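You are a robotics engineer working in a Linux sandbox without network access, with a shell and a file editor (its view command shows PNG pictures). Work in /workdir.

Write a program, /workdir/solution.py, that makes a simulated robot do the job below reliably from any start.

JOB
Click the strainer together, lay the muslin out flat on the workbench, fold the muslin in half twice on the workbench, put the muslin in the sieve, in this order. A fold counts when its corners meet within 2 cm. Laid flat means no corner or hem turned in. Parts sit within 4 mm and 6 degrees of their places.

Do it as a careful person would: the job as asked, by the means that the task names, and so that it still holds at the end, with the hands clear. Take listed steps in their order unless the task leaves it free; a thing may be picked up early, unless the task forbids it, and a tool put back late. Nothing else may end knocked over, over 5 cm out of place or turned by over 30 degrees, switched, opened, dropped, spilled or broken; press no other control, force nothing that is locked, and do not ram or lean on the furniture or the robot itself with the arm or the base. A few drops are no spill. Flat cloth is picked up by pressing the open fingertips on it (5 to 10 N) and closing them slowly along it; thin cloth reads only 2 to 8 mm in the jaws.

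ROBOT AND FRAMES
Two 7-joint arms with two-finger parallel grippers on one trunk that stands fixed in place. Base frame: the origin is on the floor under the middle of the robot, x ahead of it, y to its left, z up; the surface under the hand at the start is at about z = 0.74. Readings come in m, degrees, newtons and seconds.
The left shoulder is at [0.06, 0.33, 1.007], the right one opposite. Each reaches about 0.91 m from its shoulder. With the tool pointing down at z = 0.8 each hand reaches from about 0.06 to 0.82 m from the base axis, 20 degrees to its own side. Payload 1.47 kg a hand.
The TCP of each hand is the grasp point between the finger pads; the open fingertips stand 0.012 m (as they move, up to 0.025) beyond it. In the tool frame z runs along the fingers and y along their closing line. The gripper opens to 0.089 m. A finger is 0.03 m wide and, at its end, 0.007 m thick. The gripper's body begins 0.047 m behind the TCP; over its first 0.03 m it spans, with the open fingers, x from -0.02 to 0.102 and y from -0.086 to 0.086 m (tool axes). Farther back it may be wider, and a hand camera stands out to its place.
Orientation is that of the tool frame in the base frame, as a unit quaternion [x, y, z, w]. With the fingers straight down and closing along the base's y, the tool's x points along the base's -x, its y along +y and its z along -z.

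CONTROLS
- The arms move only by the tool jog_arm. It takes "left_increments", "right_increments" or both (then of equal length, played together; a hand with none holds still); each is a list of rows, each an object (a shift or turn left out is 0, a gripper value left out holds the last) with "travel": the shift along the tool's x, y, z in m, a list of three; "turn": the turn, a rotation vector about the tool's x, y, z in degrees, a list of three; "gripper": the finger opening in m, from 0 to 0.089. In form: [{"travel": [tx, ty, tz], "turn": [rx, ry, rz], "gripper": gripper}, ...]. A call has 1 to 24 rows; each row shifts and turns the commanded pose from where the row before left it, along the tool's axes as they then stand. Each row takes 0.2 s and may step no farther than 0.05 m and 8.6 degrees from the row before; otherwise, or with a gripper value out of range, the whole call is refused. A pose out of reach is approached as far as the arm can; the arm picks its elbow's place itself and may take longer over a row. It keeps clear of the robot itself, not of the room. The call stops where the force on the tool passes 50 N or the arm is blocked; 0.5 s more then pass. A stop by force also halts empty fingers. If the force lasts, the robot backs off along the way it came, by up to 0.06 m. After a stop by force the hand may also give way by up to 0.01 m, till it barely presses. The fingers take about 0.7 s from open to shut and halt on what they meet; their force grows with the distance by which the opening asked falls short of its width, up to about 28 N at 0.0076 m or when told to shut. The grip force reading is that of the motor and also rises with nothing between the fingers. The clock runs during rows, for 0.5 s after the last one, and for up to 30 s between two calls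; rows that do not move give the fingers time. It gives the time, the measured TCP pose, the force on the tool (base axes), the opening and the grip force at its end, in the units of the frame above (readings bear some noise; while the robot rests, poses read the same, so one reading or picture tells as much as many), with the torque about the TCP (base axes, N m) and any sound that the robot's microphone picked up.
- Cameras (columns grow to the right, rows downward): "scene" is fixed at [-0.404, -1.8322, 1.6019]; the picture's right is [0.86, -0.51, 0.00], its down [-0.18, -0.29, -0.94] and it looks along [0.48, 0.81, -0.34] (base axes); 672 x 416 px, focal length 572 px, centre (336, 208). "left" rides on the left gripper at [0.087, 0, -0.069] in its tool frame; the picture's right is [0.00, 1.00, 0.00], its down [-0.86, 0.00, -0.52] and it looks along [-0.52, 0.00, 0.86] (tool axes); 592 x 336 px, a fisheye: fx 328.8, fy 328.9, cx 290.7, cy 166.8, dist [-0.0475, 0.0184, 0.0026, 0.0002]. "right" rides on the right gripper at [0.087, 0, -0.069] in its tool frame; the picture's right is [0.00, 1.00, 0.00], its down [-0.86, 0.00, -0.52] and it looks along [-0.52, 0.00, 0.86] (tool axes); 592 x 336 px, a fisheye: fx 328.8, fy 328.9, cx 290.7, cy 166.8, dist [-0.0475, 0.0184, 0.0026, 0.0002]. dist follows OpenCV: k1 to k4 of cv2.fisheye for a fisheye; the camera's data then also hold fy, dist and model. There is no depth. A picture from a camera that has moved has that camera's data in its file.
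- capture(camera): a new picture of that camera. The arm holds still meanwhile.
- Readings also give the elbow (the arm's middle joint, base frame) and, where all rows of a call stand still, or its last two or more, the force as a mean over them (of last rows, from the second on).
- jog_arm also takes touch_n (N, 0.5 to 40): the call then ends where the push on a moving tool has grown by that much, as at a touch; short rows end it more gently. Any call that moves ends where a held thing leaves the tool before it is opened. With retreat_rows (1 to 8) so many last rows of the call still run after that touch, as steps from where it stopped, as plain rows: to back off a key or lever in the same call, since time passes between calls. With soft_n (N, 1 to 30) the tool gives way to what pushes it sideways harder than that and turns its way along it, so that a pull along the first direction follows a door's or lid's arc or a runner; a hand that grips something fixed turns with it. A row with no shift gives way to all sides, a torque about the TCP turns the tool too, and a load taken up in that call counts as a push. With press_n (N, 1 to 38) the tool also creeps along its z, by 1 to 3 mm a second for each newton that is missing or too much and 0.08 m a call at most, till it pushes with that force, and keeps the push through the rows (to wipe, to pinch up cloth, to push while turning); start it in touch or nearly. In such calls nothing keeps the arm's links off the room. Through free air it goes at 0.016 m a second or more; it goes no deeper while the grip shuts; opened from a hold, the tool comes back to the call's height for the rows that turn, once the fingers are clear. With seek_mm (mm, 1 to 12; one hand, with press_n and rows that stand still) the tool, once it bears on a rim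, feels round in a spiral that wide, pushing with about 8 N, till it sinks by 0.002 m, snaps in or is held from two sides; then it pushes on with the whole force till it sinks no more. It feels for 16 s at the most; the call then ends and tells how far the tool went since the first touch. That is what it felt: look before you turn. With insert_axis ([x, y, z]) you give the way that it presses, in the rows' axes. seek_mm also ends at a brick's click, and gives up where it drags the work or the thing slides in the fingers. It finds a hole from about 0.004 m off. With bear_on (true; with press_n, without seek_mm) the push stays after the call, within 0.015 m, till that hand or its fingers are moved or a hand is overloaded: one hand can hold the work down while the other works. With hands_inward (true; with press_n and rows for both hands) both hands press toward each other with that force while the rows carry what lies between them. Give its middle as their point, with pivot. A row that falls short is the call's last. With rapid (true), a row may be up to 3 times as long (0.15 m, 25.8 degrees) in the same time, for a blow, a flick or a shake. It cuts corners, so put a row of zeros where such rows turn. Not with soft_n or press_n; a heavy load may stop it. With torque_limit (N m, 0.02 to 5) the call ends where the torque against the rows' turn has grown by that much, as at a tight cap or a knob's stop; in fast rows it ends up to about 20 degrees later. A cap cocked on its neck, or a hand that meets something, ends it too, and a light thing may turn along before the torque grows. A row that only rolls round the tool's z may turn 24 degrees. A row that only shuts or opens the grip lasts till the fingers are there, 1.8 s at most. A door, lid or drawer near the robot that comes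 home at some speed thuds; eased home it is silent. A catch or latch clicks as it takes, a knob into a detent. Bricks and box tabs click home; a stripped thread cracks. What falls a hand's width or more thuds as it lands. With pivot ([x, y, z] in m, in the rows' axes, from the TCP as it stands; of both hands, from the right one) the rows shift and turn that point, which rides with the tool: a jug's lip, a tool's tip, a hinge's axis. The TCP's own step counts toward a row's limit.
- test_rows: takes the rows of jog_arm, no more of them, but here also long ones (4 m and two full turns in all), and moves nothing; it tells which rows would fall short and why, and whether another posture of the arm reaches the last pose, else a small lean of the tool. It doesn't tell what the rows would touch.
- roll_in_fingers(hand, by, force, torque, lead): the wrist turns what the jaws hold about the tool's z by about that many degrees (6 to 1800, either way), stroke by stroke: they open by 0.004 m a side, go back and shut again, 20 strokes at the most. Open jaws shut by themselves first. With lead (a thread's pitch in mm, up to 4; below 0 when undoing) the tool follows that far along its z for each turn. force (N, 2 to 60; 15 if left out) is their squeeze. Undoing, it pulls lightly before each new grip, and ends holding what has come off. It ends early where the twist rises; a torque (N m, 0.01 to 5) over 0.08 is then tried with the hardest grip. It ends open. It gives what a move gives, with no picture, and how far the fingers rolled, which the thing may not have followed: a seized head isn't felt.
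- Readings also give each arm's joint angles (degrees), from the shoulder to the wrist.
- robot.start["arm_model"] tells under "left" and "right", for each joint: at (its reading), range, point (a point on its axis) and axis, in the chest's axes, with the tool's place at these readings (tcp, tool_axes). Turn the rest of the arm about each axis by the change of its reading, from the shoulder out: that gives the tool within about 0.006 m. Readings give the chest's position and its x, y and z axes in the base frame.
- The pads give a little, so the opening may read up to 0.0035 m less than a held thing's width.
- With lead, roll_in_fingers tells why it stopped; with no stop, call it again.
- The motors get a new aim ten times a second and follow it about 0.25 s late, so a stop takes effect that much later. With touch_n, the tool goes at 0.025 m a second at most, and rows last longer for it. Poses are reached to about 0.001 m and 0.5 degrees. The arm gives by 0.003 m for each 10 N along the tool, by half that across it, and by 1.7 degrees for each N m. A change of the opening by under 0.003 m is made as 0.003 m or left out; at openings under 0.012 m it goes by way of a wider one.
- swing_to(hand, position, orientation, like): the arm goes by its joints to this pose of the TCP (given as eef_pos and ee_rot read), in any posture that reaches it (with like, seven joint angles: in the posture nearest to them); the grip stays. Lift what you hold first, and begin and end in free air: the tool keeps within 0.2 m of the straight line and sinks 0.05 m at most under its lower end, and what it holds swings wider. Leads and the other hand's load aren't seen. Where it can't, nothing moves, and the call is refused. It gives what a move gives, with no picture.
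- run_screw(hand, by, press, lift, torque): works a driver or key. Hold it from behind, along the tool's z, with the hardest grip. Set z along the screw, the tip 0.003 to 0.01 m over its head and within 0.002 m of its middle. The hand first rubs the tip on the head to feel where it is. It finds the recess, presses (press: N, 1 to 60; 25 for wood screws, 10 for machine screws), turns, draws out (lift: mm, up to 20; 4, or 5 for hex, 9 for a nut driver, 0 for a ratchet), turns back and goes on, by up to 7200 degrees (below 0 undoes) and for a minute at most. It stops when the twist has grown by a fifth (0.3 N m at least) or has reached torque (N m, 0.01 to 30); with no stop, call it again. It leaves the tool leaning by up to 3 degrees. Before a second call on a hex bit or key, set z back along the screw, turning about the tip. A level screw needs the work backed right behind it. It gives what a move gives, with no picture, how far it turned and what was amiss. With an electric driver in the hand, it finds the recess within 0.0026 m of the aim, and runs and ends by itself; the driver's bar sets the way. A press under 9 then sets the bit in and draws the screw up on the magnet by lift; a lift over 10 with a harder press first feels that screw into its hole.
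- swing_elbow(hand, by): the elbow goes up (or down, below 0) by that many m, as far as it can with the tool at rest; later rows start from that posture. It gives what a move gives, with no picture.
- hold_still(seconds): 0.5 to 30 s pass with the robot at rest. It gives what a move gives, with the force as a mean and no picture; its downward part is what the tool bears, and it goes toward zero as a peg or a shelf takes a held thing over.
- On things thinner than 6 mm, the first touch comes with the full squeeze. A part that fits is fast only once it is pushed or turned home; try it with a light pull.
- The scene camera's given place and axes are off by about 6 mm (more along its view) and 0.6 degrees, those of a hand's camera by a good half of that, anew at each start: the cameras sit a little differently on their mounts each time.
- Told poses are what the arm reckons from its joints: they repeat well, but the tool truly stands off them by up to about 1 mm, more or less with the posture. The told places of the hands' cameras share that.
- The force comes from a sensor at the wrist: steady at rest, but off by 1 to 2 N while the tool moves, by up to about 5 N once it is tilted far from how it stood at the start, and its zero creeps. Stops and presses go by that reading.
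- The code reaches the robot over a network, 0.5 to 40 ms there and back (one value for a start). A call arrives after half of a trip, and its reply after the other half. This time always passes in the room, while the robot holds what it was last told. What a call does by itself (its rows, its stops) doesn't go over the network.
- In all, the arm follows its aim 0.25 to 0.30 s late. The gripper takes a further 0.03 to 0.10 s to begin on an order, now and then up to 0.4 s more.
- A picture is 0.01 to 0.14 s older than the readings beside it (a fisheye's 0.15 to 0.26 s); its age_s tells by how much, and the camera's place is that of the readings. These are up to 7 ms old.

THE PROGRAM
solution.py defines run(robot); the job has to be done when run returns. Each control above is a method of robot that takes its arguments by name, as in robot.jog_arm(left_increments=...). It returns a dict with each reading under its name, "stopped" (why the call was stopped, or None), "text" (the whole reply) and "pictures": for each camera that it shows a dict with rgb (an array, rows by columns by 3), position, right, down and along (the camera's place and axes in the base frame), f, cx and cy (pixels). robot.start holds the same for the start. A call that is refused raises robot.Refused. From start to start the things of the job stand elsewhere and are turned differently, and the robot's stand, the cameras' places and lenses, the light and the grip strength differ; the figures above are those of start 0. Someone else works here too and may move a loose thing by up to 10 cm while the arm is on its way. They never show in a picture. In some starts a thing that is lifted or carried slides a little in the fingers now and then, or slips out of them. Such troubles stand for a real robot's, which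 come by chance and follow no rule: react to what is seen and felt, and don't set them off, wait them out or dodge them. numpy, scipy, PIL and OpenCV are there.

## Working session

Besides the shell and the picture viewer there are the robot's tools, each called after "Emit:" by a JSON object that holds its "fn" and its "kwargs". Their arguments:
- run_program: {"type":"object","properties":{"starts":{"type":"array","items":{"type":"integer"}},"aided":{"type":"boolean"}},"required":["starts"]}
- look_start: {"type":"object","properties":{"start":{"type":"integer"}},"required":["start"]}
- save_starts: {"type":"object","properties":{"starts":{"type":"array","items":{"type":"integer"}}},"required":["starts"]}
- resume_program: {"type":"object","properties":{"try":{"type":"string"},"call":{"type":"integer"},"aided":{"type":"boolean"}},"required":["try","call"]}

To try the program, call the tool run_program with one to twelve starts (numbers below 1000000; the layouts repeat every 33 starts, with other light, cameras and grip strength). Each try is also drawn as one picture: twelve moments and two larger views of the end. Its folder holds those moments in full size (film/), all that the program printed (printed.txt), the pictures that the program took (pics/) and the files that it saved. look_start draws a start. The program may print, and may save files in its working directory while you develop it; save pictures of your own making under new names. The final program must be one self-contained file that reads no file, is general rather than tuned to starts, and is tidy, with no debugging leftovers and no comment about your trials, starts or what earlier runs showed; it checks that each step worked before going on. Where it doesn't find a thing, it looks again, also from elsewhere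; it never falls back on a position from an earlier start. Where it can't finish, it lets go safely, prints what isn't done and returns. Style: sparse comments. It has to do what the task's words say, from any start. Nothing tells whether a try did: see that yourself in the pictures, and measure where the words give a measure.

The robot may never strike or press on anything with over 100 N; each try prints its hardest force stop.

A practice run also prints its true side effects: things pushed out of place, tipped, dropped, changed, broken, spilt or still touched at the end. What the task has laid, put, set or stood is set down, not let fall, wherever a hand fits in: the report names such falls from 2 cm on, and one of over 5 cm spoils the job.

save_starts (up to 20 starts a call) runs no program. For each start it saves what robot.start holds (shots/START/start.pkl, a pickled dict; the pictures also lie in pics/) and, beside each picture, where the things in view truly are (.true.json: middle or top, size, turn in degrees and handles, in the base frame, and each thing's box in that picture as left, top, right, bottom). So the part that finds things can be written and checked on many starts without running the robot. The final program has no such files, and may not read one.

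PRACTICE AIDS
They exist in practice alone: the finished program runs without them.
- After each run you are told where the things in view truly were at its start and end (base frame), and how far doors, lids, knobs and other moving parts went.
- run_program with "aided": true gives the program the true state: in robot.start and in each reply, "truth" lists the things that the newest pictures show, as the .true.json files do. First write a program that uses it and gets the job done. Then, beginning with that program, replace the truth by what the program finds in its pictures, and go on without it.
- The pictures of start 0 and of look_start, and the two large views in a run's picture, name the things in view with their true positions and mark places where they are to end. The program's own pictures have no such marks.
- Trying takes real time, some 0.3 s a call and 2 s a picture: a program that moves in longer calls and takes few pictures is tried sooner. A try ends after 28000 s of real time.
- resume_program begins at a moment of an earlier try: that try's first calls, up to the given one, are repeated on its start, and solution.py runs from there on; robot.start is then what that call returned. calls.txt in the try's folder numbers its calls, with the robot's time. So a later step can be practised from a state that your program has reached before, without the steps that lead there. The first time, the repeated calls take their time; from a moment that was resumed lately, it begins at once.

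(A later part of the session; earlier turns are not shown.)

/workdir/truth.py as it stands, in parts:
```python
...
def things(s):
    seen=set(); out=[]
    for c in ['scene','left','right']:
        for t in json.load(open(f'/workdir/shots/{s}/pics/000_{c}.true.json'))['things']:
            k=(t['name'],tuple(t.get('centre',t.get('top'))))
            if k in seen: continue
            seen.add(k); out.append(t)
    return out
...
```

View /workdir/tmp/m.jpg

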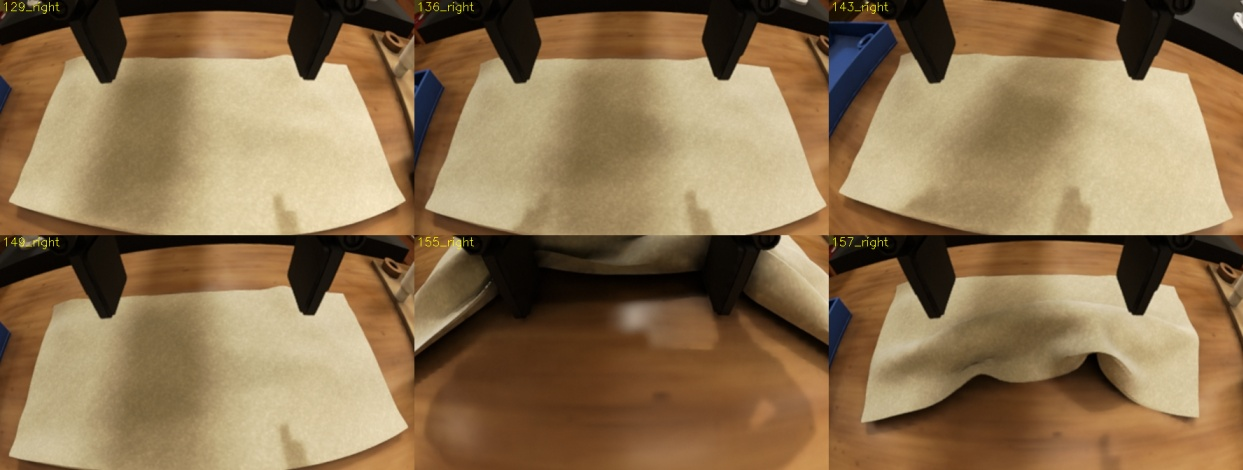

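```bash
cd /workdir; ls; ls runs; cat lib1.py; cat e2.py
```

```text
e1.py
e2.py
lay.py
lib0.py
lib1.py
mont.py
pics
runs
shots
show.py
solution.py
start0
tmp
truth.py
003_start1
004_start7
005_start7
006_start7
007_start7
008_start7
009_start7
010_start7
011_start7
012_start7
013_start7
014_start7
015_start7
016_start7
017_start7
018_start7
import time, pickle
import numpy as np
import cv2
from scipy.optimize import least_squares
from scipy.spatial.transform import Rotation as Rot

DOWN = np.diag([-1.0, 1.0, -1.0])
UP = np.array([0.0, 0.0, 1.0])
HANDS = ('left', 'right')
np.set_printoptions(precision=4, suppress=True, linewidth=200)

def log(*a):
    with open('log.txt','a') as f: print(*a, file=f)

def rot(axis, deg): return Rot.from_euler(axis, deg, degrees=True).as_matrix()
def about(axis, deg): return Rot.from_rotvec(unit(axis) * deg, degrees=True).as_matrix()
def ori(yaw=0.0, pitch=0.0, roll=0.0): return rot('z', yaw) @ DOWN @ rot('y', pitch) @ rot('x', roll)
def unit(v):
    v = np.asarray(v, float); return v / max(np.linalg.norm(v), 1e-12)
def xyz(p, z): return np.array([p[0], p[1], z], float)
def tip(w): return -0.030 + np.sqrt(0.055 ** 2 - (0.0355 - (0.089 - w) / 2) ** 2)

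class View:
    def __init__(s, pic):
        s.rgb = np.asarray(pic['rgb'])
        s.p = np.array(pic['position'], float)
        s.R = np.array([pic['right'], pic['down'], pic['along']], float).T
        s.f = np.array([pic['f'], pic.get('fy', pic['f'])]); s.c = np.array([pic['cx'], pic['cy']])
        s.k = np.array(pic['dist']) if pic.get('model') == 'fisheye' else None
    def project(s, P):
        q = (np.asarray(P, float) - s.p) @ s.R
        if s.k is None: return q[..., :2] / q[..., 2:] * s.f + s.c
        r = np.maximum(np.hypot(q[..., 0], q[..., 1]), 1e-9)
        t = np.arctan2(r, q[..., 2]); t2 = t * t
        d = t * (1 + t2 * (s.k[0] + t2 * (s.k[1] + t2 * (s.k[2] + t2 * s.k[3]))))
        return q[..., :2] * (d / r)[..., None] * s.f + s.c
    def rays(s, uv):
        m = (np.asarray(uv, float) - s.c) / s.f
        d = np.maximum(np.linalg.norm(m, axis=-1), 1e-9)
        t = d.copy()
        if s.k is None: t = np.arctan(d)
        else:
            for _ in range(6):
                t2 = t * t
                t = d / (1 + t2 * (s.k[0] + t2 * (s.k[1] + t2 * (s.k[2] + t2 * s.k[3]))))
        return np.concatenate([m * (np.sin(t) / d)[..., None], np.cos(t)[..., None]], -1) @ s.R.T
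    def on_plane(s, uv, z):
        r = s.rays(uv)
        return s.p + r * ((z - s.p[2]) / r[..., 2:])
    def ortho(s, centre, half, z=0.74, res=0.001):
        n = int(2 * half / res)
        a = half - (np.arange(n) + 0.5) * res
        X, Y = np.meshgrid(centre[0] + a, centre[1] + a, indexing='ij')
        uv = s.project(np.dstack([X, Y, np.full_like(X, z)])).astype(np.float32)
        return cv2.remap(s.rgb, uv[..., 0], uv[..., 1], cv2.INTER_LINEAR)

class Chain:
    def __init__(s, model, origin, axes):
        s.at = np.array(model['at']); s.lim = np.array(model['range'])
        A = np.array(axes).T
        s.pts = np.array(model['point']) @ A.T + origin
        s.axes = np.array(model['axis']) @ A.T
        s.axes /= np.linalg.norm(s.axes, axis=1)[:, None]
        s.tcp = A @ model['tcp'] + origin
        s.R0 = A @ np.array(model['tool_axes']).T
    def fk(s, q):
        R, t = np.eye(3), np.zeros(3)
        pts, axes = [], []
        turns = Rot.from_rotvec(s.axes * np.radians(q - s.at)[:, None]).as_matrix()
        for p, a, T in zip(s.pts, s.axes, turns):
            pts.append(R @ p + t); axes.append(R @ a)
            t = t + R @ (p - T @ p); R = R @ T
        return R @ s.tcp + t, R @ s.R0, np.array(pts), np.array(axes)
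    def ik(s, p, R, q):
        q = np.array(q, float)
        for _ in range(80):
            p1, R1, pts, axes = s.fk(q)
            e = np.r_[p - p1, 0.2 * Rot.from_matrix(R @ R1.T).as_rotvec()]
            if np.linalg.norm(e) < 3e-4: return q
            J = np.c_[np.cross(axes, p1 - pts), 0.2 * axes].T
            w = np.array([1, 1, 0.15, 1, 1, 1, 1])
            J = J * w
            dq = np.degrees(w * (J.T @ np.linalg.solve(J @ J.T + 2e-4 * np.eye(6), e)))
            q = q + dq * min(1, 20 / np.abs(dq).max())
            q[6] = (q[6] + 180) % 360 - 180
            q[:6] = np.clip(q[:6], s.lim[:6, 0] + 3, s.lim[:6, 1] - 3)
        return None
    def posture(s, p, R):
        az = np.degrees(np.arctan2(p[1] - s.pts[0][1], p[0] - s.pts[0][0]))
        q = np.array([az * np.sign(s.axes[0][2]), 10, 0, 115, 0, 55, 0.0])
        q[6] = min(range(-165, 180, 30), key=lambda a: -np.trace(R.T @ s.fk(np.r_[q[:6], a])[1]))
        return s.ik(p, R, q)

class Bot:
    def __init__(s, robot):
        s.r = robot; s.s = dict(robot.start); s.n = 0; s.t0 = time.time()
        if 'left_eef_pos' not in s.s: s.s.update(robot.hold_still(seconds=0.5))
        model = robot.start.get('arm_model') or MODEL
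        s.chain = {h: Chain(model[h], np.array(s.s['chest position']), s.s['chest axes']) for h in HANDS}
        s.truth = robot.start.get('truth')
    def pos(s, h): return np.array(s.s[h + '_eef_pos'], float)
    def rot(s, h): return Rot.from_quat(s.s[h + '_ee_rot']).as_matrix()
    def force(s, h): return np.array(s.s[h + '_contact_force'])
    def take(s, r):
        s.s.update(r)
        if r.get('truth'): s.truth = r['truth']
        extra = [l for l in r['text'].split('\n') if not l.startswith(('time', 'left_', 'right_', 'chest', 'right joints', 'left joints', 'truth', 'taken'))]
        if extra or r['stopped']: log('   !!', extra)
        return r
    def rows(s, h, poses):
        p, R = s.pos(h), s.rot(h); out = []
        for pose in poses:
            row = {'travel': (R.T @ (pose[0] - p)).tolist(), 'turn': Rot.from_matrix(R.T @ pose[1]).as_rotvec(degrees=True).tolist()}
            if len(pose) > 2 and pose[2] is not None: row['gripper'] = float(pose[2])
            out.append(row); p, R = pose[:2]
        return out
    def play(s, paths, **k):
        n = len(next(iter(paths.values())))
        rows = {h: s.rows(h, ps) for h, ps in paths.items()}
        for i in range(0, n, 24):
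            s.take(s.r.jog_arm(**{h + '_increments': r[i:i + 24] for h, r in rows.items()}, **k))
            if s.s['stopped']: break
        for h, ps in paths.items():
            log('  ', h, 'at', s.pos(h), 'err', np.round((s.pos(h) - ps[-1][0]) * 1000, 1), np.round(Rot.from_matrix(ps[-1][1].T @ s.rot(h)).as_rotvec(degrees=True), 1), np.round(s.s[h + '_joint angles']).astype(int), 'F', s.s[h+'_contact_force'], 'g', s.s[h+'_opening'], s.s[h+'_grip_force'], 't', s.s['time'], 'wall %.0f' % (time.time() - s.t0))
        return s.s
    def go(s, ways, step=0.04, ang=7.5, **k):
        """ways: hand -> list of (p, R or None, g or None)"""
        cur = {h: (s.pos(h), s.rot(h)) for h in ways}; paths = {h: [] for h in ways}
        for i in range(len(next(iter(ways.values())))):
            seg = {}; n = 1
            for h, w in ways.items():
                w = list(w[i]) + [None, None]
                p = cur[h][0] if w[0] is None else np.array(w[0], float); R = cur[h][1] if w[1] is None else w[1]
                rv = Rot.from_matrix(cur[h][1].T @ R).as_rotvec(degrees=True)
                n = int(max(n, np.ceil(np.linalg.norm(p - cur[h][0]) / step), np.ceil(np.linalg.norm(rv) / ang)))
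                seg[h] = (p, R, rv, w[2])
            for h, (p, R, rv, g) in seg.items():
                for j in range(1, n + 1):
                    paths[h].append((cur[h][0] + (p - cur[h][0]) * j / n, cur[h][1] @ Rot.from_rotvec(rv * j / n, degrees=True).as_matrix(), g))
                cur[h] = (p, R)
        return s.play(paths, **k)
    def move(s, h, p, R=None, g=None, **k): return s.go({h: [(p, R, g)]}, **k)
    def swing(s, h, p, R):
        q = s.chain[h].posture(np.array(p, float), R)
        k = {} if q is None else {'like': q.tolist()}
        s.take(s.r.swing_to(hand=h, position=[float(a) for a in p], orientation=Rot.from_matrix(R).as_quat().tolist(), **k))
        log('  ', h, 'swing', s.pos(h), 'err', np.round((s.pos(h) - p) * 1000, 1), None if q is None else np.round(q), np.round(s.s[h + '_joint angles']), 't', s.s['time'])
    def grip(s, h, g): return s.move(h, None, None, g)
    def cap(s, c, name=None):
        r = s.take(s.r.capture(camera=c))
        p = r['pictures'][c]
        s.n += 1
        pickle.dump((p, {k: v for k, v in s.s.items() if k != 'pictures'}), open('cap_%03d_%s.pkl' % (s.n, name or c), 'wb'))
        return View(p)
    def thing(s, name): return [t for t in s.truth if t['name'] == name]
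    def cloth(s):
        m = s.thing('muslin')
        if not m: print('no muslin in truth'); return None
        m = m[0]; c = np.array(m['own_corners'])
        a = ('CLOTH', s.s['time'], (c*1000).round().astype(int).tolist(), {k: v for k, v in m.items() if k not in ('name', 'box', 'corners', 'centre', 'own_corners')}, 'sides', (np.linalg.norm(c - np.roll(c, -1, 0), axis=1)*1000).round().astype(int), s.s['left_opening'], s.s['right_opening']); print(*a); log(*a)
        return c

MODEL = {'left': {'at': [122.15, -31.5, -97.94, 101.9, -32.36, 75.69, -148.24], 'range': [[-175.0, 175.0], [-116.0, 118.0], [-175.0, 175.0], [-3.0, 181.0], [-175.0, 175.0], [-95.0, 178.0], [-175.0, 175.0]], 'point': [[0.06, 0.33, 0.0], [0.06, 0.33, 0.0], [0.1415, 0.4596, 0.2498], [0.1888, 0.4372, 0.246], [0.5066, 0.2894, 0.2251], [0.5066, 0.2894, 0.2251], [0.5714, 0.2495, 0.1282]], 'axis': [[0.0, 0.0, -1.0], [0.8467, -0.5321, 0.0], [-0.278, -0.4424, -0.8527], [0.3325, 0.7885, -0.5175], [-0.8245, 0.5094, 0.2464], [0.5259, 0.8505, 0.0016], [-0.0015, -0.0009, 1.0]], 'slides': [False, False, False, False, False, False, False], 'tcp': [0.5717, 0.2497, -0.0216], 'tool_axes': [[-1.0, -0.0004, -0.0015], [-0.0004, 1.0, 0.0009], [0.0015, 0.0009, -1.0]]}, 'right': {'at': [82.83, -23.05, -51.71, 124.88, -18.96, 70.91, -140.16], 'range': [[-175.0, 175.0], [-116.0, 118.0], [-175.0, 175.0], [-3.0, 181.0], [-175.0, 175.0], [-95.0, 178.0], [-175.0, 175.0]], 'point': [[0.06, -0.33, 0.0], [0.06, -0.33, 0.0], [0.0457, -0.4438, 0.2696], [0.0903, -0.4193, 0.2823], [0.3732, -0.2157, 0.2395], [0.3732, -0.2157, 0.2395], [0.4315, -0.167, 0.1425]], 'axis': [[0.0, 0.0, 1.0], [-0.9922, 0.1249, 0.0], [-0.0489, -0.3884, 0.9202], [-0.5246, 0.794, 0.3073], [0.7252, 0.6058, -0.3272], [-0.6411, 0.7675, 0.0002], [-0.0003, 0.0,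 -1.0]], 'slides': [False, False, False, False, False, False, False], 'tcp': [0.4315, -0.167, -0.0073], 'tool_axes': [[-1.0, -0.0005, 0.0003], [-0.0005, 1.0, 0.0001], [-0.0003, 0.0, -1.0]]}}

CAM = np.array([0.087, 0.0, -0.069])
def look_pose(target, dist, yaw, lean=0.0, aim=25.0):
    """tool pose whose camera sees target at `aim` degrees from tool z, the ray leaning `lean` from the vertical"""
    R = ori(yaw, aim - lean)
    ray = R @ np.array([-np.sin(np.radians(aim)), 0, np.cos(np.radians(aim))])
    return np.array(target) - ray * dist - R @ CAM, R

def pinch(b, h, xy, R, w=0.04, n=7, pics=True):
    z = R[:, 2]
    b.go({h: [(xyz(xy, 0.74) - z * (tip(w) + 0.06), R, w), (xyz(xy, 0.74) - z * (tip(w) + 0.008), R, w)]})
    if pics: b.cap(h)
    b.move(h, xyz(xy, 0.74) - z * (tip(w) - 0.01), R, w, touch_n=3, step=0.002)
    P, R = b.pos(h), b.rot(h)
    b.play({h: [(P, R, w)] * 3 + [(P, R, g) for g in np.linspace(w, 0, 9)[1:]] + [(P, R, 0)] * 2}, press_n=n)
    if pics: b.cap(h); b.cloth()

def pinchN(b, spec, w, n=7, rows=12):
    at = lambda h, d: xyz(spec[h][0], 0.74 + d) - spec[h][1][:, 2] * tip(w)
    b.go({h: [(at(h, 0.04), spec[h][1], w), (at(h, 0.010), spec[h][1], w)] for h in spec})
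    for h in spec: b.move(h, at(h, -0.01), spec[h][1], w, touch_n=3, step=0.002)
    b.play({h: [(b.pos(h), b.rot(h), g) for g in [w] * 3 + list(np.linspace(w, 0, rows + 1)[1:]) + [0, 0]] for h in spec}, press_n=n)
def run(robot):
    b = Bot(robot)
    b.cap('right'); c = b.cloth()
    b.move('left', [0.35, 0.35, 1.0])
    h = 'right'
    def rep(tag):
        b.move(h, b.pos(h) + UP * 0.08); b.cap(h); c2 = np.array(b.thing('muslin')[0]['own_corners'])
        print(tag, 'moved', ((c2 - c)[:, :2] * 1000).round().astype(int).tolist(), 'gaps', ((c2[0] - c2[3]) * 1000).round(), ((c2[1] - c2[2]) * 1000).round(), b.thing('muslin')[0]['lies_open'])
        return c2
    w = 0.089
    for n, d, turn in ((1.5, (0.04, 0), 0), (5, (0.0, -0.04), 0), (1.5, (0, 0.0), 20), (3, (0, 0.02), -20)):
        e = unit(c[3] - c[2])[:2]; a = np.degrees(np.arctan2(e[1], e[0])) - 90
        xy = c[:, :2].mean(0) + np.array([e[1], -e[0]]) * 0.08
        R = ori(-180 + a)
        b.move(h, xyz(xy, 0.84), R, w)
        b.move(h, xyz(xy, 0.74 + tip(w) + 0.008), R, w)
        b.move(h, xyz(xy, 0.74 + tip(w) - 0.01), R, w, touch_n=1.5, step=0.001)
        P, R = b.pos(h), b.rot(h)
        b.play({h: [(P, R)] * 2 + [(P + xyz(d, 0) * f, rot('z', turn * f) @ R) for f in np.linspace(0, 1, 9)[1:]]}, press_n=n)
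        c = rep('slide %s %s %s F %s' % (n, d, turn, b.force(h)))
    e = unit(c[3] - c[2])[:2]; a = np.degrees(np.arctan2(e[1], e[0])) - 90
    xy = c[:, :2].mean(0) + np.array([e[1], -e[0]]) * 0.19
    R = ori(-180 + a)
    b.move(h, xyz(xy, 0.84), R, w)
    b.move(h, xyz(xy, 0.74 + tip(w) + 0.008), R, w)
    b.move(h, xyz(xy, 0.74 + tip(w) - 0.01), R, w, touch_n=1.5, step=0.001)
    P, R = b.pos(h), b.rot(h)
    b.play({h: [(P, R)] * 2 + [(P + np.array([-0.10, 0, 0]) * f, R) for f in np.linspace(0, 1, 15)[1:]]}, press_n=1.5)
    b.cap(h)
    c = rep('push')
```

```bash
cd /workdir; cat truth.py mont.py show.py; python3 -c "
import truth,json
for t in truth.things(7): print(t)
"
```

```text
import json,pickle
def things(s):
    seen=set(); out=[]
    for c in ['scene','left','right']:
        for t in json.load(open(f'/workdir/shots/{s}/pics/000_{c}.true.json'))['things']:
            k=(t['name'],tuple(t.get('centre',t.get('top'))))
            if k in seen: continue
            seen.add(k); out.append(t)
    return out
def start(s): return pickle.load(open(f'/workdir/shots/{s}/start.pkl','rb'))
import sys,cv2,numpy as np
def mont(files,cols,out,scale=1.0):
    ims=[cv2.imread(f) if isinstance(f,str) else f for f in files]
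    h=max(i.shape[0] for i in ims); w=max(i.shape[1] for i in ims)
    rows=(len(ims)+cols-1)//cols
    M=np.zeros((rows*h,cols*w,3),np.uint8)
    for k,i in enumerate(ims):
        M[k//cols*h:k//cols*h+i.shape[0],k%cols*w:k%cols*w+i.shape[1]]=i
    if scale!=1: M=cv2.resize(M,None,fx=scale,fy=scale,interpolation=cv2.INTER_AREA if scale<1 else cv2.INTER_CUBIC)
    cv2.imwrite(out,M)
if __name__=='__main__':
    mont(sys.argv[4:],int(sys.argv[2]),sys.argv[1],float(sys.argv[3]))
import sys,glob,os,cv2,numpy as np
from mont import mont
def last(): return sorted(glob.glob('/workdir/runs/*'),key=lambda p:int(os.path.basename(p).split('_')[0]))[-1]
def rundir(a): return last() if a=='.' else glob.glob('/workdir/runs/%03d_*'%int(a))[0]
if __name__=='__main__':
    d=rundir(sys.argv[1]); cols=int(sys.argv[2]); sc=float(sys.argv[3])
    fs=[f for f in sorted(glob.glob(d+'/pics/*.png')) if not os.path.basename(f).startswith('000')]
    if len(sys.argv)>4:
        a=sys.argv[4]
        if ':' in a: fs=eval('fs['+a+']')
        else: fs=[f for f in fs if int(os.path.basename(f).split('_')[0]) in map(int,sys.argv[4:])]
    ims=[]
    for f in fs:
        i=cv2.imread(f)
        i=cv2.resize(i,(543,336)) if 'scene' in f else i[::-1,::-1].copy()
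        cv2.putText(i,os.path.basename(f)[:-4],(3,15),0,0.55,(0,255,255),1); ims.append(i)
    mont(ims,cols,'/workdir/tmp/m.jpg',sc); print(d,len(ims))
{'name': 'catch basin', 'centre': [0.373, -0.278, 0.758], 'size': [0.22, 0.22, 0.036], 'yaw': -96.0, 'tilt': 0, 'foot_top_z': [0.74, 0.776], 'box': [233, 274, 383, 372]}
{'name': 'mesh tray', 'centre': [0.542, 0.324, 0.773], 'size': [0.224, 0.224, 0.048], 'yaw': -176.0, 'tilt': 0, 'foot_top_z': [0.749, 0.797], 'box': [216, 174, 321, 223]}
{'name': 'drain plug', 'centre': [0.372, 0.362, 0.766], 'size': [0.03, 0.03, 0.034], 'yaw': 169.0, 'tilt': 0, 'foot_top_z': [0.749, 0.783]}
{'name': 'stand leg', 'centre': [0.347, 0.491, 0.79], 'size': [0.022, 0.022, 0.082], 'yaw': -60.0, 'tilt': 0, 'foot_top_z': [0.749, 0.831], 'box': [180, 172, 189, 200]}
{'name': 'stand leg', 'centre': [0.313, 0.399, 0.79], 'size': [0.022, 0.022, 0.082], 'yaw': -170.0, 'tilt': 0, 'foot_top_z': [0.749, 0.831], 'box': [176, 183, 186, 210]}
{'name': 'stand leg', 'centre': [0.281, 0.35, 0.79], 'size': [0.022, 0.022, 0.082], 'yaw': -53.0, 'tilt': 0, 'foot_top_z': [0.749, 0.831], 'box': [168, 190, 178, 220]}
{'name': 'stand leg', 'centre': [0.336, 0.25, 0.79], 'size': [0.022, 0.022, 0.082], 'yaw': 113.0, 'tilt': 0, 'foot_top_z': [0.749, 0.831], 'box': [199, 198, 209, 229]}
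{'name': 'muslin', 'centre': [0.611, -0.288, 0.76], 'corners': [[0.509, -0.369, 0.741], [0.616, -0.435, 0.761], [0.695, -0.212, 0.741], [0.49, -0.223, 0.759]], 'top_z': 0.802, 'own_corners': [[0.703, -0.225, 0.741], [0.667, -0.337, 0.741], [0.616, -0.435, 0.761], [0.49, -0.223, 0.759]], 'lies_open': 0.33, 'box': [354, 253, 462, 333]}
{'name': 'workbench', 'top': [0.63, 0.3, 0.74], 'size': [1.48, 0.78], 'yaw': -90.0}
{'name': 'sieve', 'top': [0.542, 0.324, 0.767], 'size': [0.208, 0.208], 'yaw': -176.0}
{'name': 'strainer board', 'centre': [0.451, 0.353, 0.751], 'size': [0.25, 0.365, 0.023], 'yaw': -99.0, 'tilt': 0, 'foot_top_z': [0.74, 0.763], 'box': [165, 196, 309, 236]}
{'name': 'strainer leaflet', 'centre': [0.808, 0.068, 0.873], 'size': [0.42, 0.193, 0.265], 'yaw': -90.0, 'tilt': 0, 'foot_top_z': [0.74, 1.005], 'box': [328, 111, 474, 256]}
```

View /workdir/start0/pics/000_scene.png

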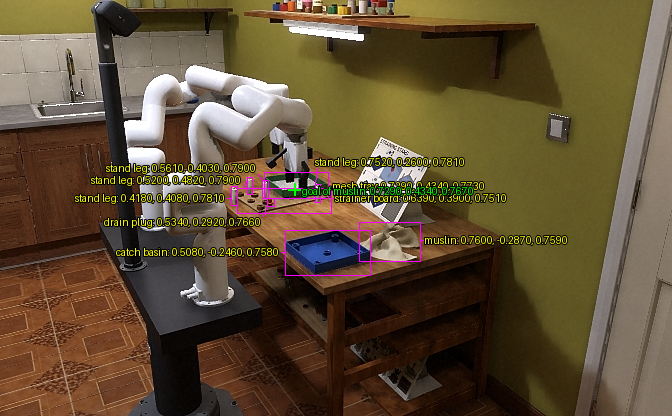

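```bash
cd /workdir; ls tmp runs/003_start1 runs/003_start1/pics; cat lay.py; python3 -c "
import truth,numpy as np
for s in range(33):
    T=truth.things(s)
    g=lambda n:[t for t in T if t['name']==n]
    w=g('workbench')[0]['top']
    print(s,'W',w[:2],'basin',[(t['centre'][:2],t['yaw']) for t in g('catch basin')],'tray',[(t['centre'],t['yaw'],t['tilt']) for t in g('mesh tray')],'board',[(t['centre'][:2],t['yaw']) for t in g('strainer board')], sorted(set(t['name'] for t in T)-{'catch basin','mesh tray','drain plug','stand leg','muslin','workbench','sieve','strainer board','strainer leaflet'}))
"
```

```text
runs/003_start1:
calls.txt
cap_1.pkl
cap_10.pkl
cap_11.pkl
cap_12.pkl
cap_13.pkl
cap_14.pkl
cap_15.pkl
cap_2.pkl
cap_3.pkl
cap_4.pkl
cap_5.pkl
cap_6.pkl
cap_7.pkl
cap_8.pkl
cap_9.pkl
film
film.png
pics
printed.txt
solution.py

runs/003_start1/pics:
000_left.json
000_left.png
000_right.json
000_right.png
000_scene.json
000_scene.png
002_right.json
002_right.png
004_right.json
004_right.png
007_right.json
007_right.png
009_right.json
009_right.png
012_right.json
012_right.png
014_right.json
014_right.png
016_right.json
016_right.png
020_left.json
020_left.png
025_left.json
025_left.png
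027_left.json
027_left.png
031_left.json
031_left.png
033_left.json
033_left.png
035_left.json
035_left.png
037_left.json
037_left.png
039_left.json
039_left.png

tmp:
m.jpg
m2.jpg
from truth import *
import numpy as np, cv2
from mont import mont
def rect(t):
    c=np.array(t.get('centre',t.get('top'))[:2]); a=np.radians(t['yaw']); R=np.array([[np.cos(a),-np.sin(a)],[np.sin(a),np.cos(a)]])
    s=np.array(t['size'][:2])/2
    if t['name']=='stand leg' and t['tilt']>45: s=np.array([0.011,0.041])
    return c+(np.array([[1,1],[1,-1],[-1,-1],[-1,1]])*s)@R.T
if __name__=='__main__':
  ims=[]
  for s in range(33):
    T=things(s); im=np.full((260,400,3),255,np.uint8)
    px=lambda P:np.c_[(0.72-P[:,1])*300,(1.05-P[:,0])*300]
    for t in T:
        if t['name'] in('muslin','sieve'): continue
        cv2.polylines(im,[(px(rect(t))*16).astype(np.int32)],True,{'catch basin':(255,0,0),'mesh tray':(0,160,0),'drain plug':(0,0,255),'stand leg':(0,0,0)}.get(t['name'],(90,140,180)),1,cv2.LINE_AA,4)
    B=rect([t for t in T if t['name']=='catch basin'][0]); D=[t for t in T if t['name']=='strainer board']
    g=rect(D[0])[:,1].min()-B[:,1].max() if D else 0
    cv2.putText(im,'%d gap %.3f'%(s,g),(5,15),0,0.5,(0,0,0)); ims.append(im); print(s,round(g,3),end='; ')
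  mont(ims,5,'tmp/m.jpg',0.95)
0 W [0.78, 0.3] basin [([0.508, -0.246], -90.0)] tray [([0.729, 0.434, 0.773], -93.0, 0)] board [([0.639, 0.39], -86.0)] []
1 W [0.73, 0.3] basin [([0.469, -0.304], -96.0)] tray [([0.634, 0.439, 0.773], -116.0, 0)] board [([0.555, 0.355], -90.0)] []
2 W [0.78, 0.4] basin [([0.52, -0.145], -83.0)] tray [([0.713, 0.388, 0.769], 89.0, 3)] board [([0.629, 0.447], -89.0)] []
3 W [0.73, 0.3] basin [([0.479, -0.273], -87.0)] tray [([0.652, 0.402, 0.773], 78.0, 0)] board [([0.576, 0.352], -94.0)] []Traceback (most recent call last):
  File "<string>", line 6, in <module>
    w=g('workbench')[0]['top']
      ~~~~~~~~~~~~~~^^^
IndexError: list index out of range
```

```bash
cd /workdir; python3 show.py 3 3 1.0; cat runs/003_start1/printed.txt | head -40
```

```text
/workdir/runs/003_start1 15
[{'name': 'catch basin', 'centre': [0.469, -0.304, 0.758], 'size': [0.22, 0.22, 0.036], 'yaw': -96.0, 'tilt': 0, 'foot_top_z': [0.74, 0.776]}, {'name': 'mesh tray', 'centre': [0.634, 0.439, 0.773], 'size': [0.224, 0.224, 0.048], 'yaw': -116.0, 'tilt': 0, 'foot_top_z': [0.749, 0.797]}, {'name': 'drain plug', 'centre': [0.452, 0.494, 0.757], 'size': [0.03, 0.03, 0.034], 'yaw': -83.0, 'tilt': 0, 'foot_top_z': [0.74, 0.774]}, {'name': 'stand leg', 'centre': [0.47, 0.183, 0.751], 'size': [0.022, 0.022, 0.082], 'yaw': 1.0, 'tilt': 90, 'foot_top_z': [0.736, 0.766]}, {'name': 'stand leg', 'centre': [0.445, 0.366, 0.79], 'size': [0.022, 0.022, 0.082], 'yaw': 139.0, 'tilt': 0, 'foot_top_z': [0.749, 0.831]}, {'name': 'stand leg', 'centre': [0.527, 0.235, 0.79], 'size': [0.022, 0.022, 0.082], 'yaw': 96.0, 'tilt': 0, 'foot_top_z': [0.749, 0.831]}, {'name': 'stand leg', 'centre': [0.361, 0.265, 0.781], 'size': [0.022, 0.022, 0.082], 'yaw': 112.0, 'tilt': 0, 'foot_top_z': [0.74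, 0.822]}, {'name': 'muslin', 'centre': [0.71, -0.287, 0.76], 'corners': [[0.63, -0.396, 0.741], [0.716, -0.437, 0.758], [0.796, -0.211, 0.741], [0.59, -0.216, 0.763]], 'top_z': 0.802, 'own_corners': [[0.803, -0.225, 0.741], [0.767, -0.337, 0.741], [0.716, -0.437, 0.758], [0.59, -0.216, 0.763]], 'lies_open': 0.34}, {'name': 'workbench', 'top': [0.73, 0.3, 0.74], 'size': [1.48, 0.78], 'yaw': -90.0}, {'name': 'sieve', 'top': [0.634, 0.439, 0.767], 'size': [0.208, 0.208], 'yaw': -116.0}, {'name': 'strainer board', 'centre': [0.555, 0.355, 0.751], 'size': [0.25, 0.365, 0.023], 'yaw': -90.0, 'tilt': 0, 'foot_top_z': [0.74, 0.763]}]
move right [0.55 0.08 0.95] err [ 0.8 -0.7  0.1] [-0.15  0.33 -0.06] [89.5, 24.9, -49.2, 111.6, -34.9, 23.4, -102.8] t 2.8 F [0.1, 0.0, -0.1]
time: 2.8
left_eef_pos: [0.4538, 0.2405, 1.0803]
left_ee_rot: [0.0, 1.0, -0.001, 0.0]
left_contact_force: [0.0, 0.1, -0.1]
left_moment: [-0.02, -0.01, 0.0]
left_opening: 0.0889
left_grip_force: 0.1
left_joint angles: [64.9, -21.2, -42.8, 113.1, -14.3, 83.0, -154.2]
left_elbow: [0.0631, 0.409, 1.2939]
right_eef_pos: [0.5508, 0.0793, 0.9501]
right_ee_rot: [-0.001, 0.925, 0.001, 0.38]
right_contact_force: [0.1, 0.0, -0.1]
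right_moment: [0.0, 0.01, -0.01]
right_opening: 0.0889
right_grip_force: 0.1
right_joint angles: [89.5, 24.9, -49.2, 111.6, -34.9, 23.4, -102.8]
right_elbow: [0.1011, -0.1761, 1.2579]
right joints allow a turn about the tool's z of: [340.0, -80.0]
chest position: [0.0001, 0.0001, 1.007]
chest axes: [[1.0, 0.0, 0.0], [0.0, 1.0, 0.0], [0.0, 0.0, 1.0]] dict_keys(['stopped', 'text', 'time', 'left_eef_pos', 'left_ee_rot', 'left_contact_force', 'left_moment', 'left_opening', 'left_grip_force', 'left_joint angles', 'left_elbow', 'right_eef_pos', 'right_ee_rot', 'right_contact_force', 'right_moment', 'right_opening', 'right_grip_force', 'right_joint angles', 'right_elbow', "right joints allow a turn about the tool's z of", 'chest position', 'chest axes', 'truth', 'pictures']) dict_keys([])
move right [0.7  0.   0.95] err [-1.9  0.8  0.4] [ 0.4  -0.13  0.1 ] [55.0, 33.4, -30.1, 94.2, -14.6, 22.5, -133.8] t 5.0 F [-0.1, -0.4, 0.1]
move right [0.7  0.15 0.95] err [0.7 0.1 1.1] [-0.25 -0.24 -0.03] [54.7, 53.7, -24.0, 57.1, -11.9, 42.1, -128.1] t 6.3 F [0.3, -0.3, 0.4]
move right [ 0.55 -0.3   0.95] err [ 0.1  0.  -0.2] [ 0.   -0.11  0.11] [-10.5, 5.1, 14.5, 114.0, -1.4, 61.0, -175.3] t 10.1 F [-0.1, 0.1, 0.1]
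move right [ 0.78 -0.29  0.97] err [-88.   -3.9  -8.7] [-0.25 -7.26  0.07] [0.5, 60.1, 10.5, 24.6, -7.8, 108.4, -174.7] t 12.1 F [-0.1, 0.0, 0.2]
move right [ 0.47 -0.3   0.83] err [ 0.2 -1.8  0.1] [ 0.34 -0.23 -0.23] [-21.3, 2.0, 25.3, 140.0, -1.9, 37.9, -174.7] t 14.2 F [-0.4, 0.0, 0.1]
move right [ 0.36 -0.3   0.83] err [-0.6  0.9 -0.3] [-0.31  0.29  0.19] [3.6, -30.1, -2.2, 181.3, -18.8, 4.3, -160.0] t 15.9 F [0.1, -0.1, -0.1]
move right [ 0.4  -0.3   0.95] err [0.5 0.8 0.3] [ 0.   -0.11  0.  ] [23.6, -25.2, -16.8, 143.0, -8.1, 61.3, -167.8] t 17.4 F [-0.1, 0.1, -0.1]
move left [0.49  0.183 0.8  ] err [ 0.2  0.4 -0.5] [ 0.    0.11 -0.11] [61.4, 17.8, -42.4, 130.9, 19.8, 37.5, -175.5] t 19.4 F [0.1, -0.3, -0.3]
move left [0.49  0.183 0.9  ] err [-0.2 -0.7 -0.4] [ 0.11 -0.11  0.  ] [65.5, 2.4, -46.9, 126.7, 2.4, 51.5, -162.9] t 20.6 F [-0.3, -0.3, -0.5]
move left [0.46  0.494 0.9  ] err [ 1.1 -0.8  2.7] [-0.23  0.11  0.23] [67.7, -30.2, -83.2, 128.7, -35.3, 60.6, -175.4] t 23.3 F [0.0, 0.0, -0.2]
move left [0.46  0.494 0.81 ] err [-0.8  1.3 -1.2] [ 0.11 -0.11 -0.23] [80.0, -42.1, -99.9, 132.1, -54.3, 54.2, -164.0] t 25.2 F [-0.1, -0.1, -0.1]
move left [0.4   0.494 0.83 ] err [-0.1 -0.6 -0.1] [-0.09 -0.07  0.14] [40.2, -44.6, -86.0, 157.7, -76.3, 25.9, -160.9] t 26.6 F [0.0, -0.2, 0.0]
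move left [0.4   0.494 0.9  ] err [0.7 0.4 0.2] [ 0.11  0.   -0.11] [53.1, -44.2, -71.0, 138.4, -45.5, 67.4, -169.7] t 28.1 F [0.0, 0.3, -0.5]
move left [0.65 0.44 0.9 ] err [0.  0.2 0.9] [0.22 0.21 0.13] [133.7, -55.7, -114.9, 70.3, -46.6, 91.9, -166.9] t 29.9 F [0.2, 0.7, 0.2]
grip left 0.06 0.0598 0.0 [-0.2, 0.4, -0.1]
grip left 0.04 0.0399 0.0 [0.0, 0.1, -0.2]
grip left 0.02 0.0199 0.0 [-0.1, 0.3, -0.1]
grip left 0.0 0.0 22.7 [-0.2, 0.4, -0.2]
```

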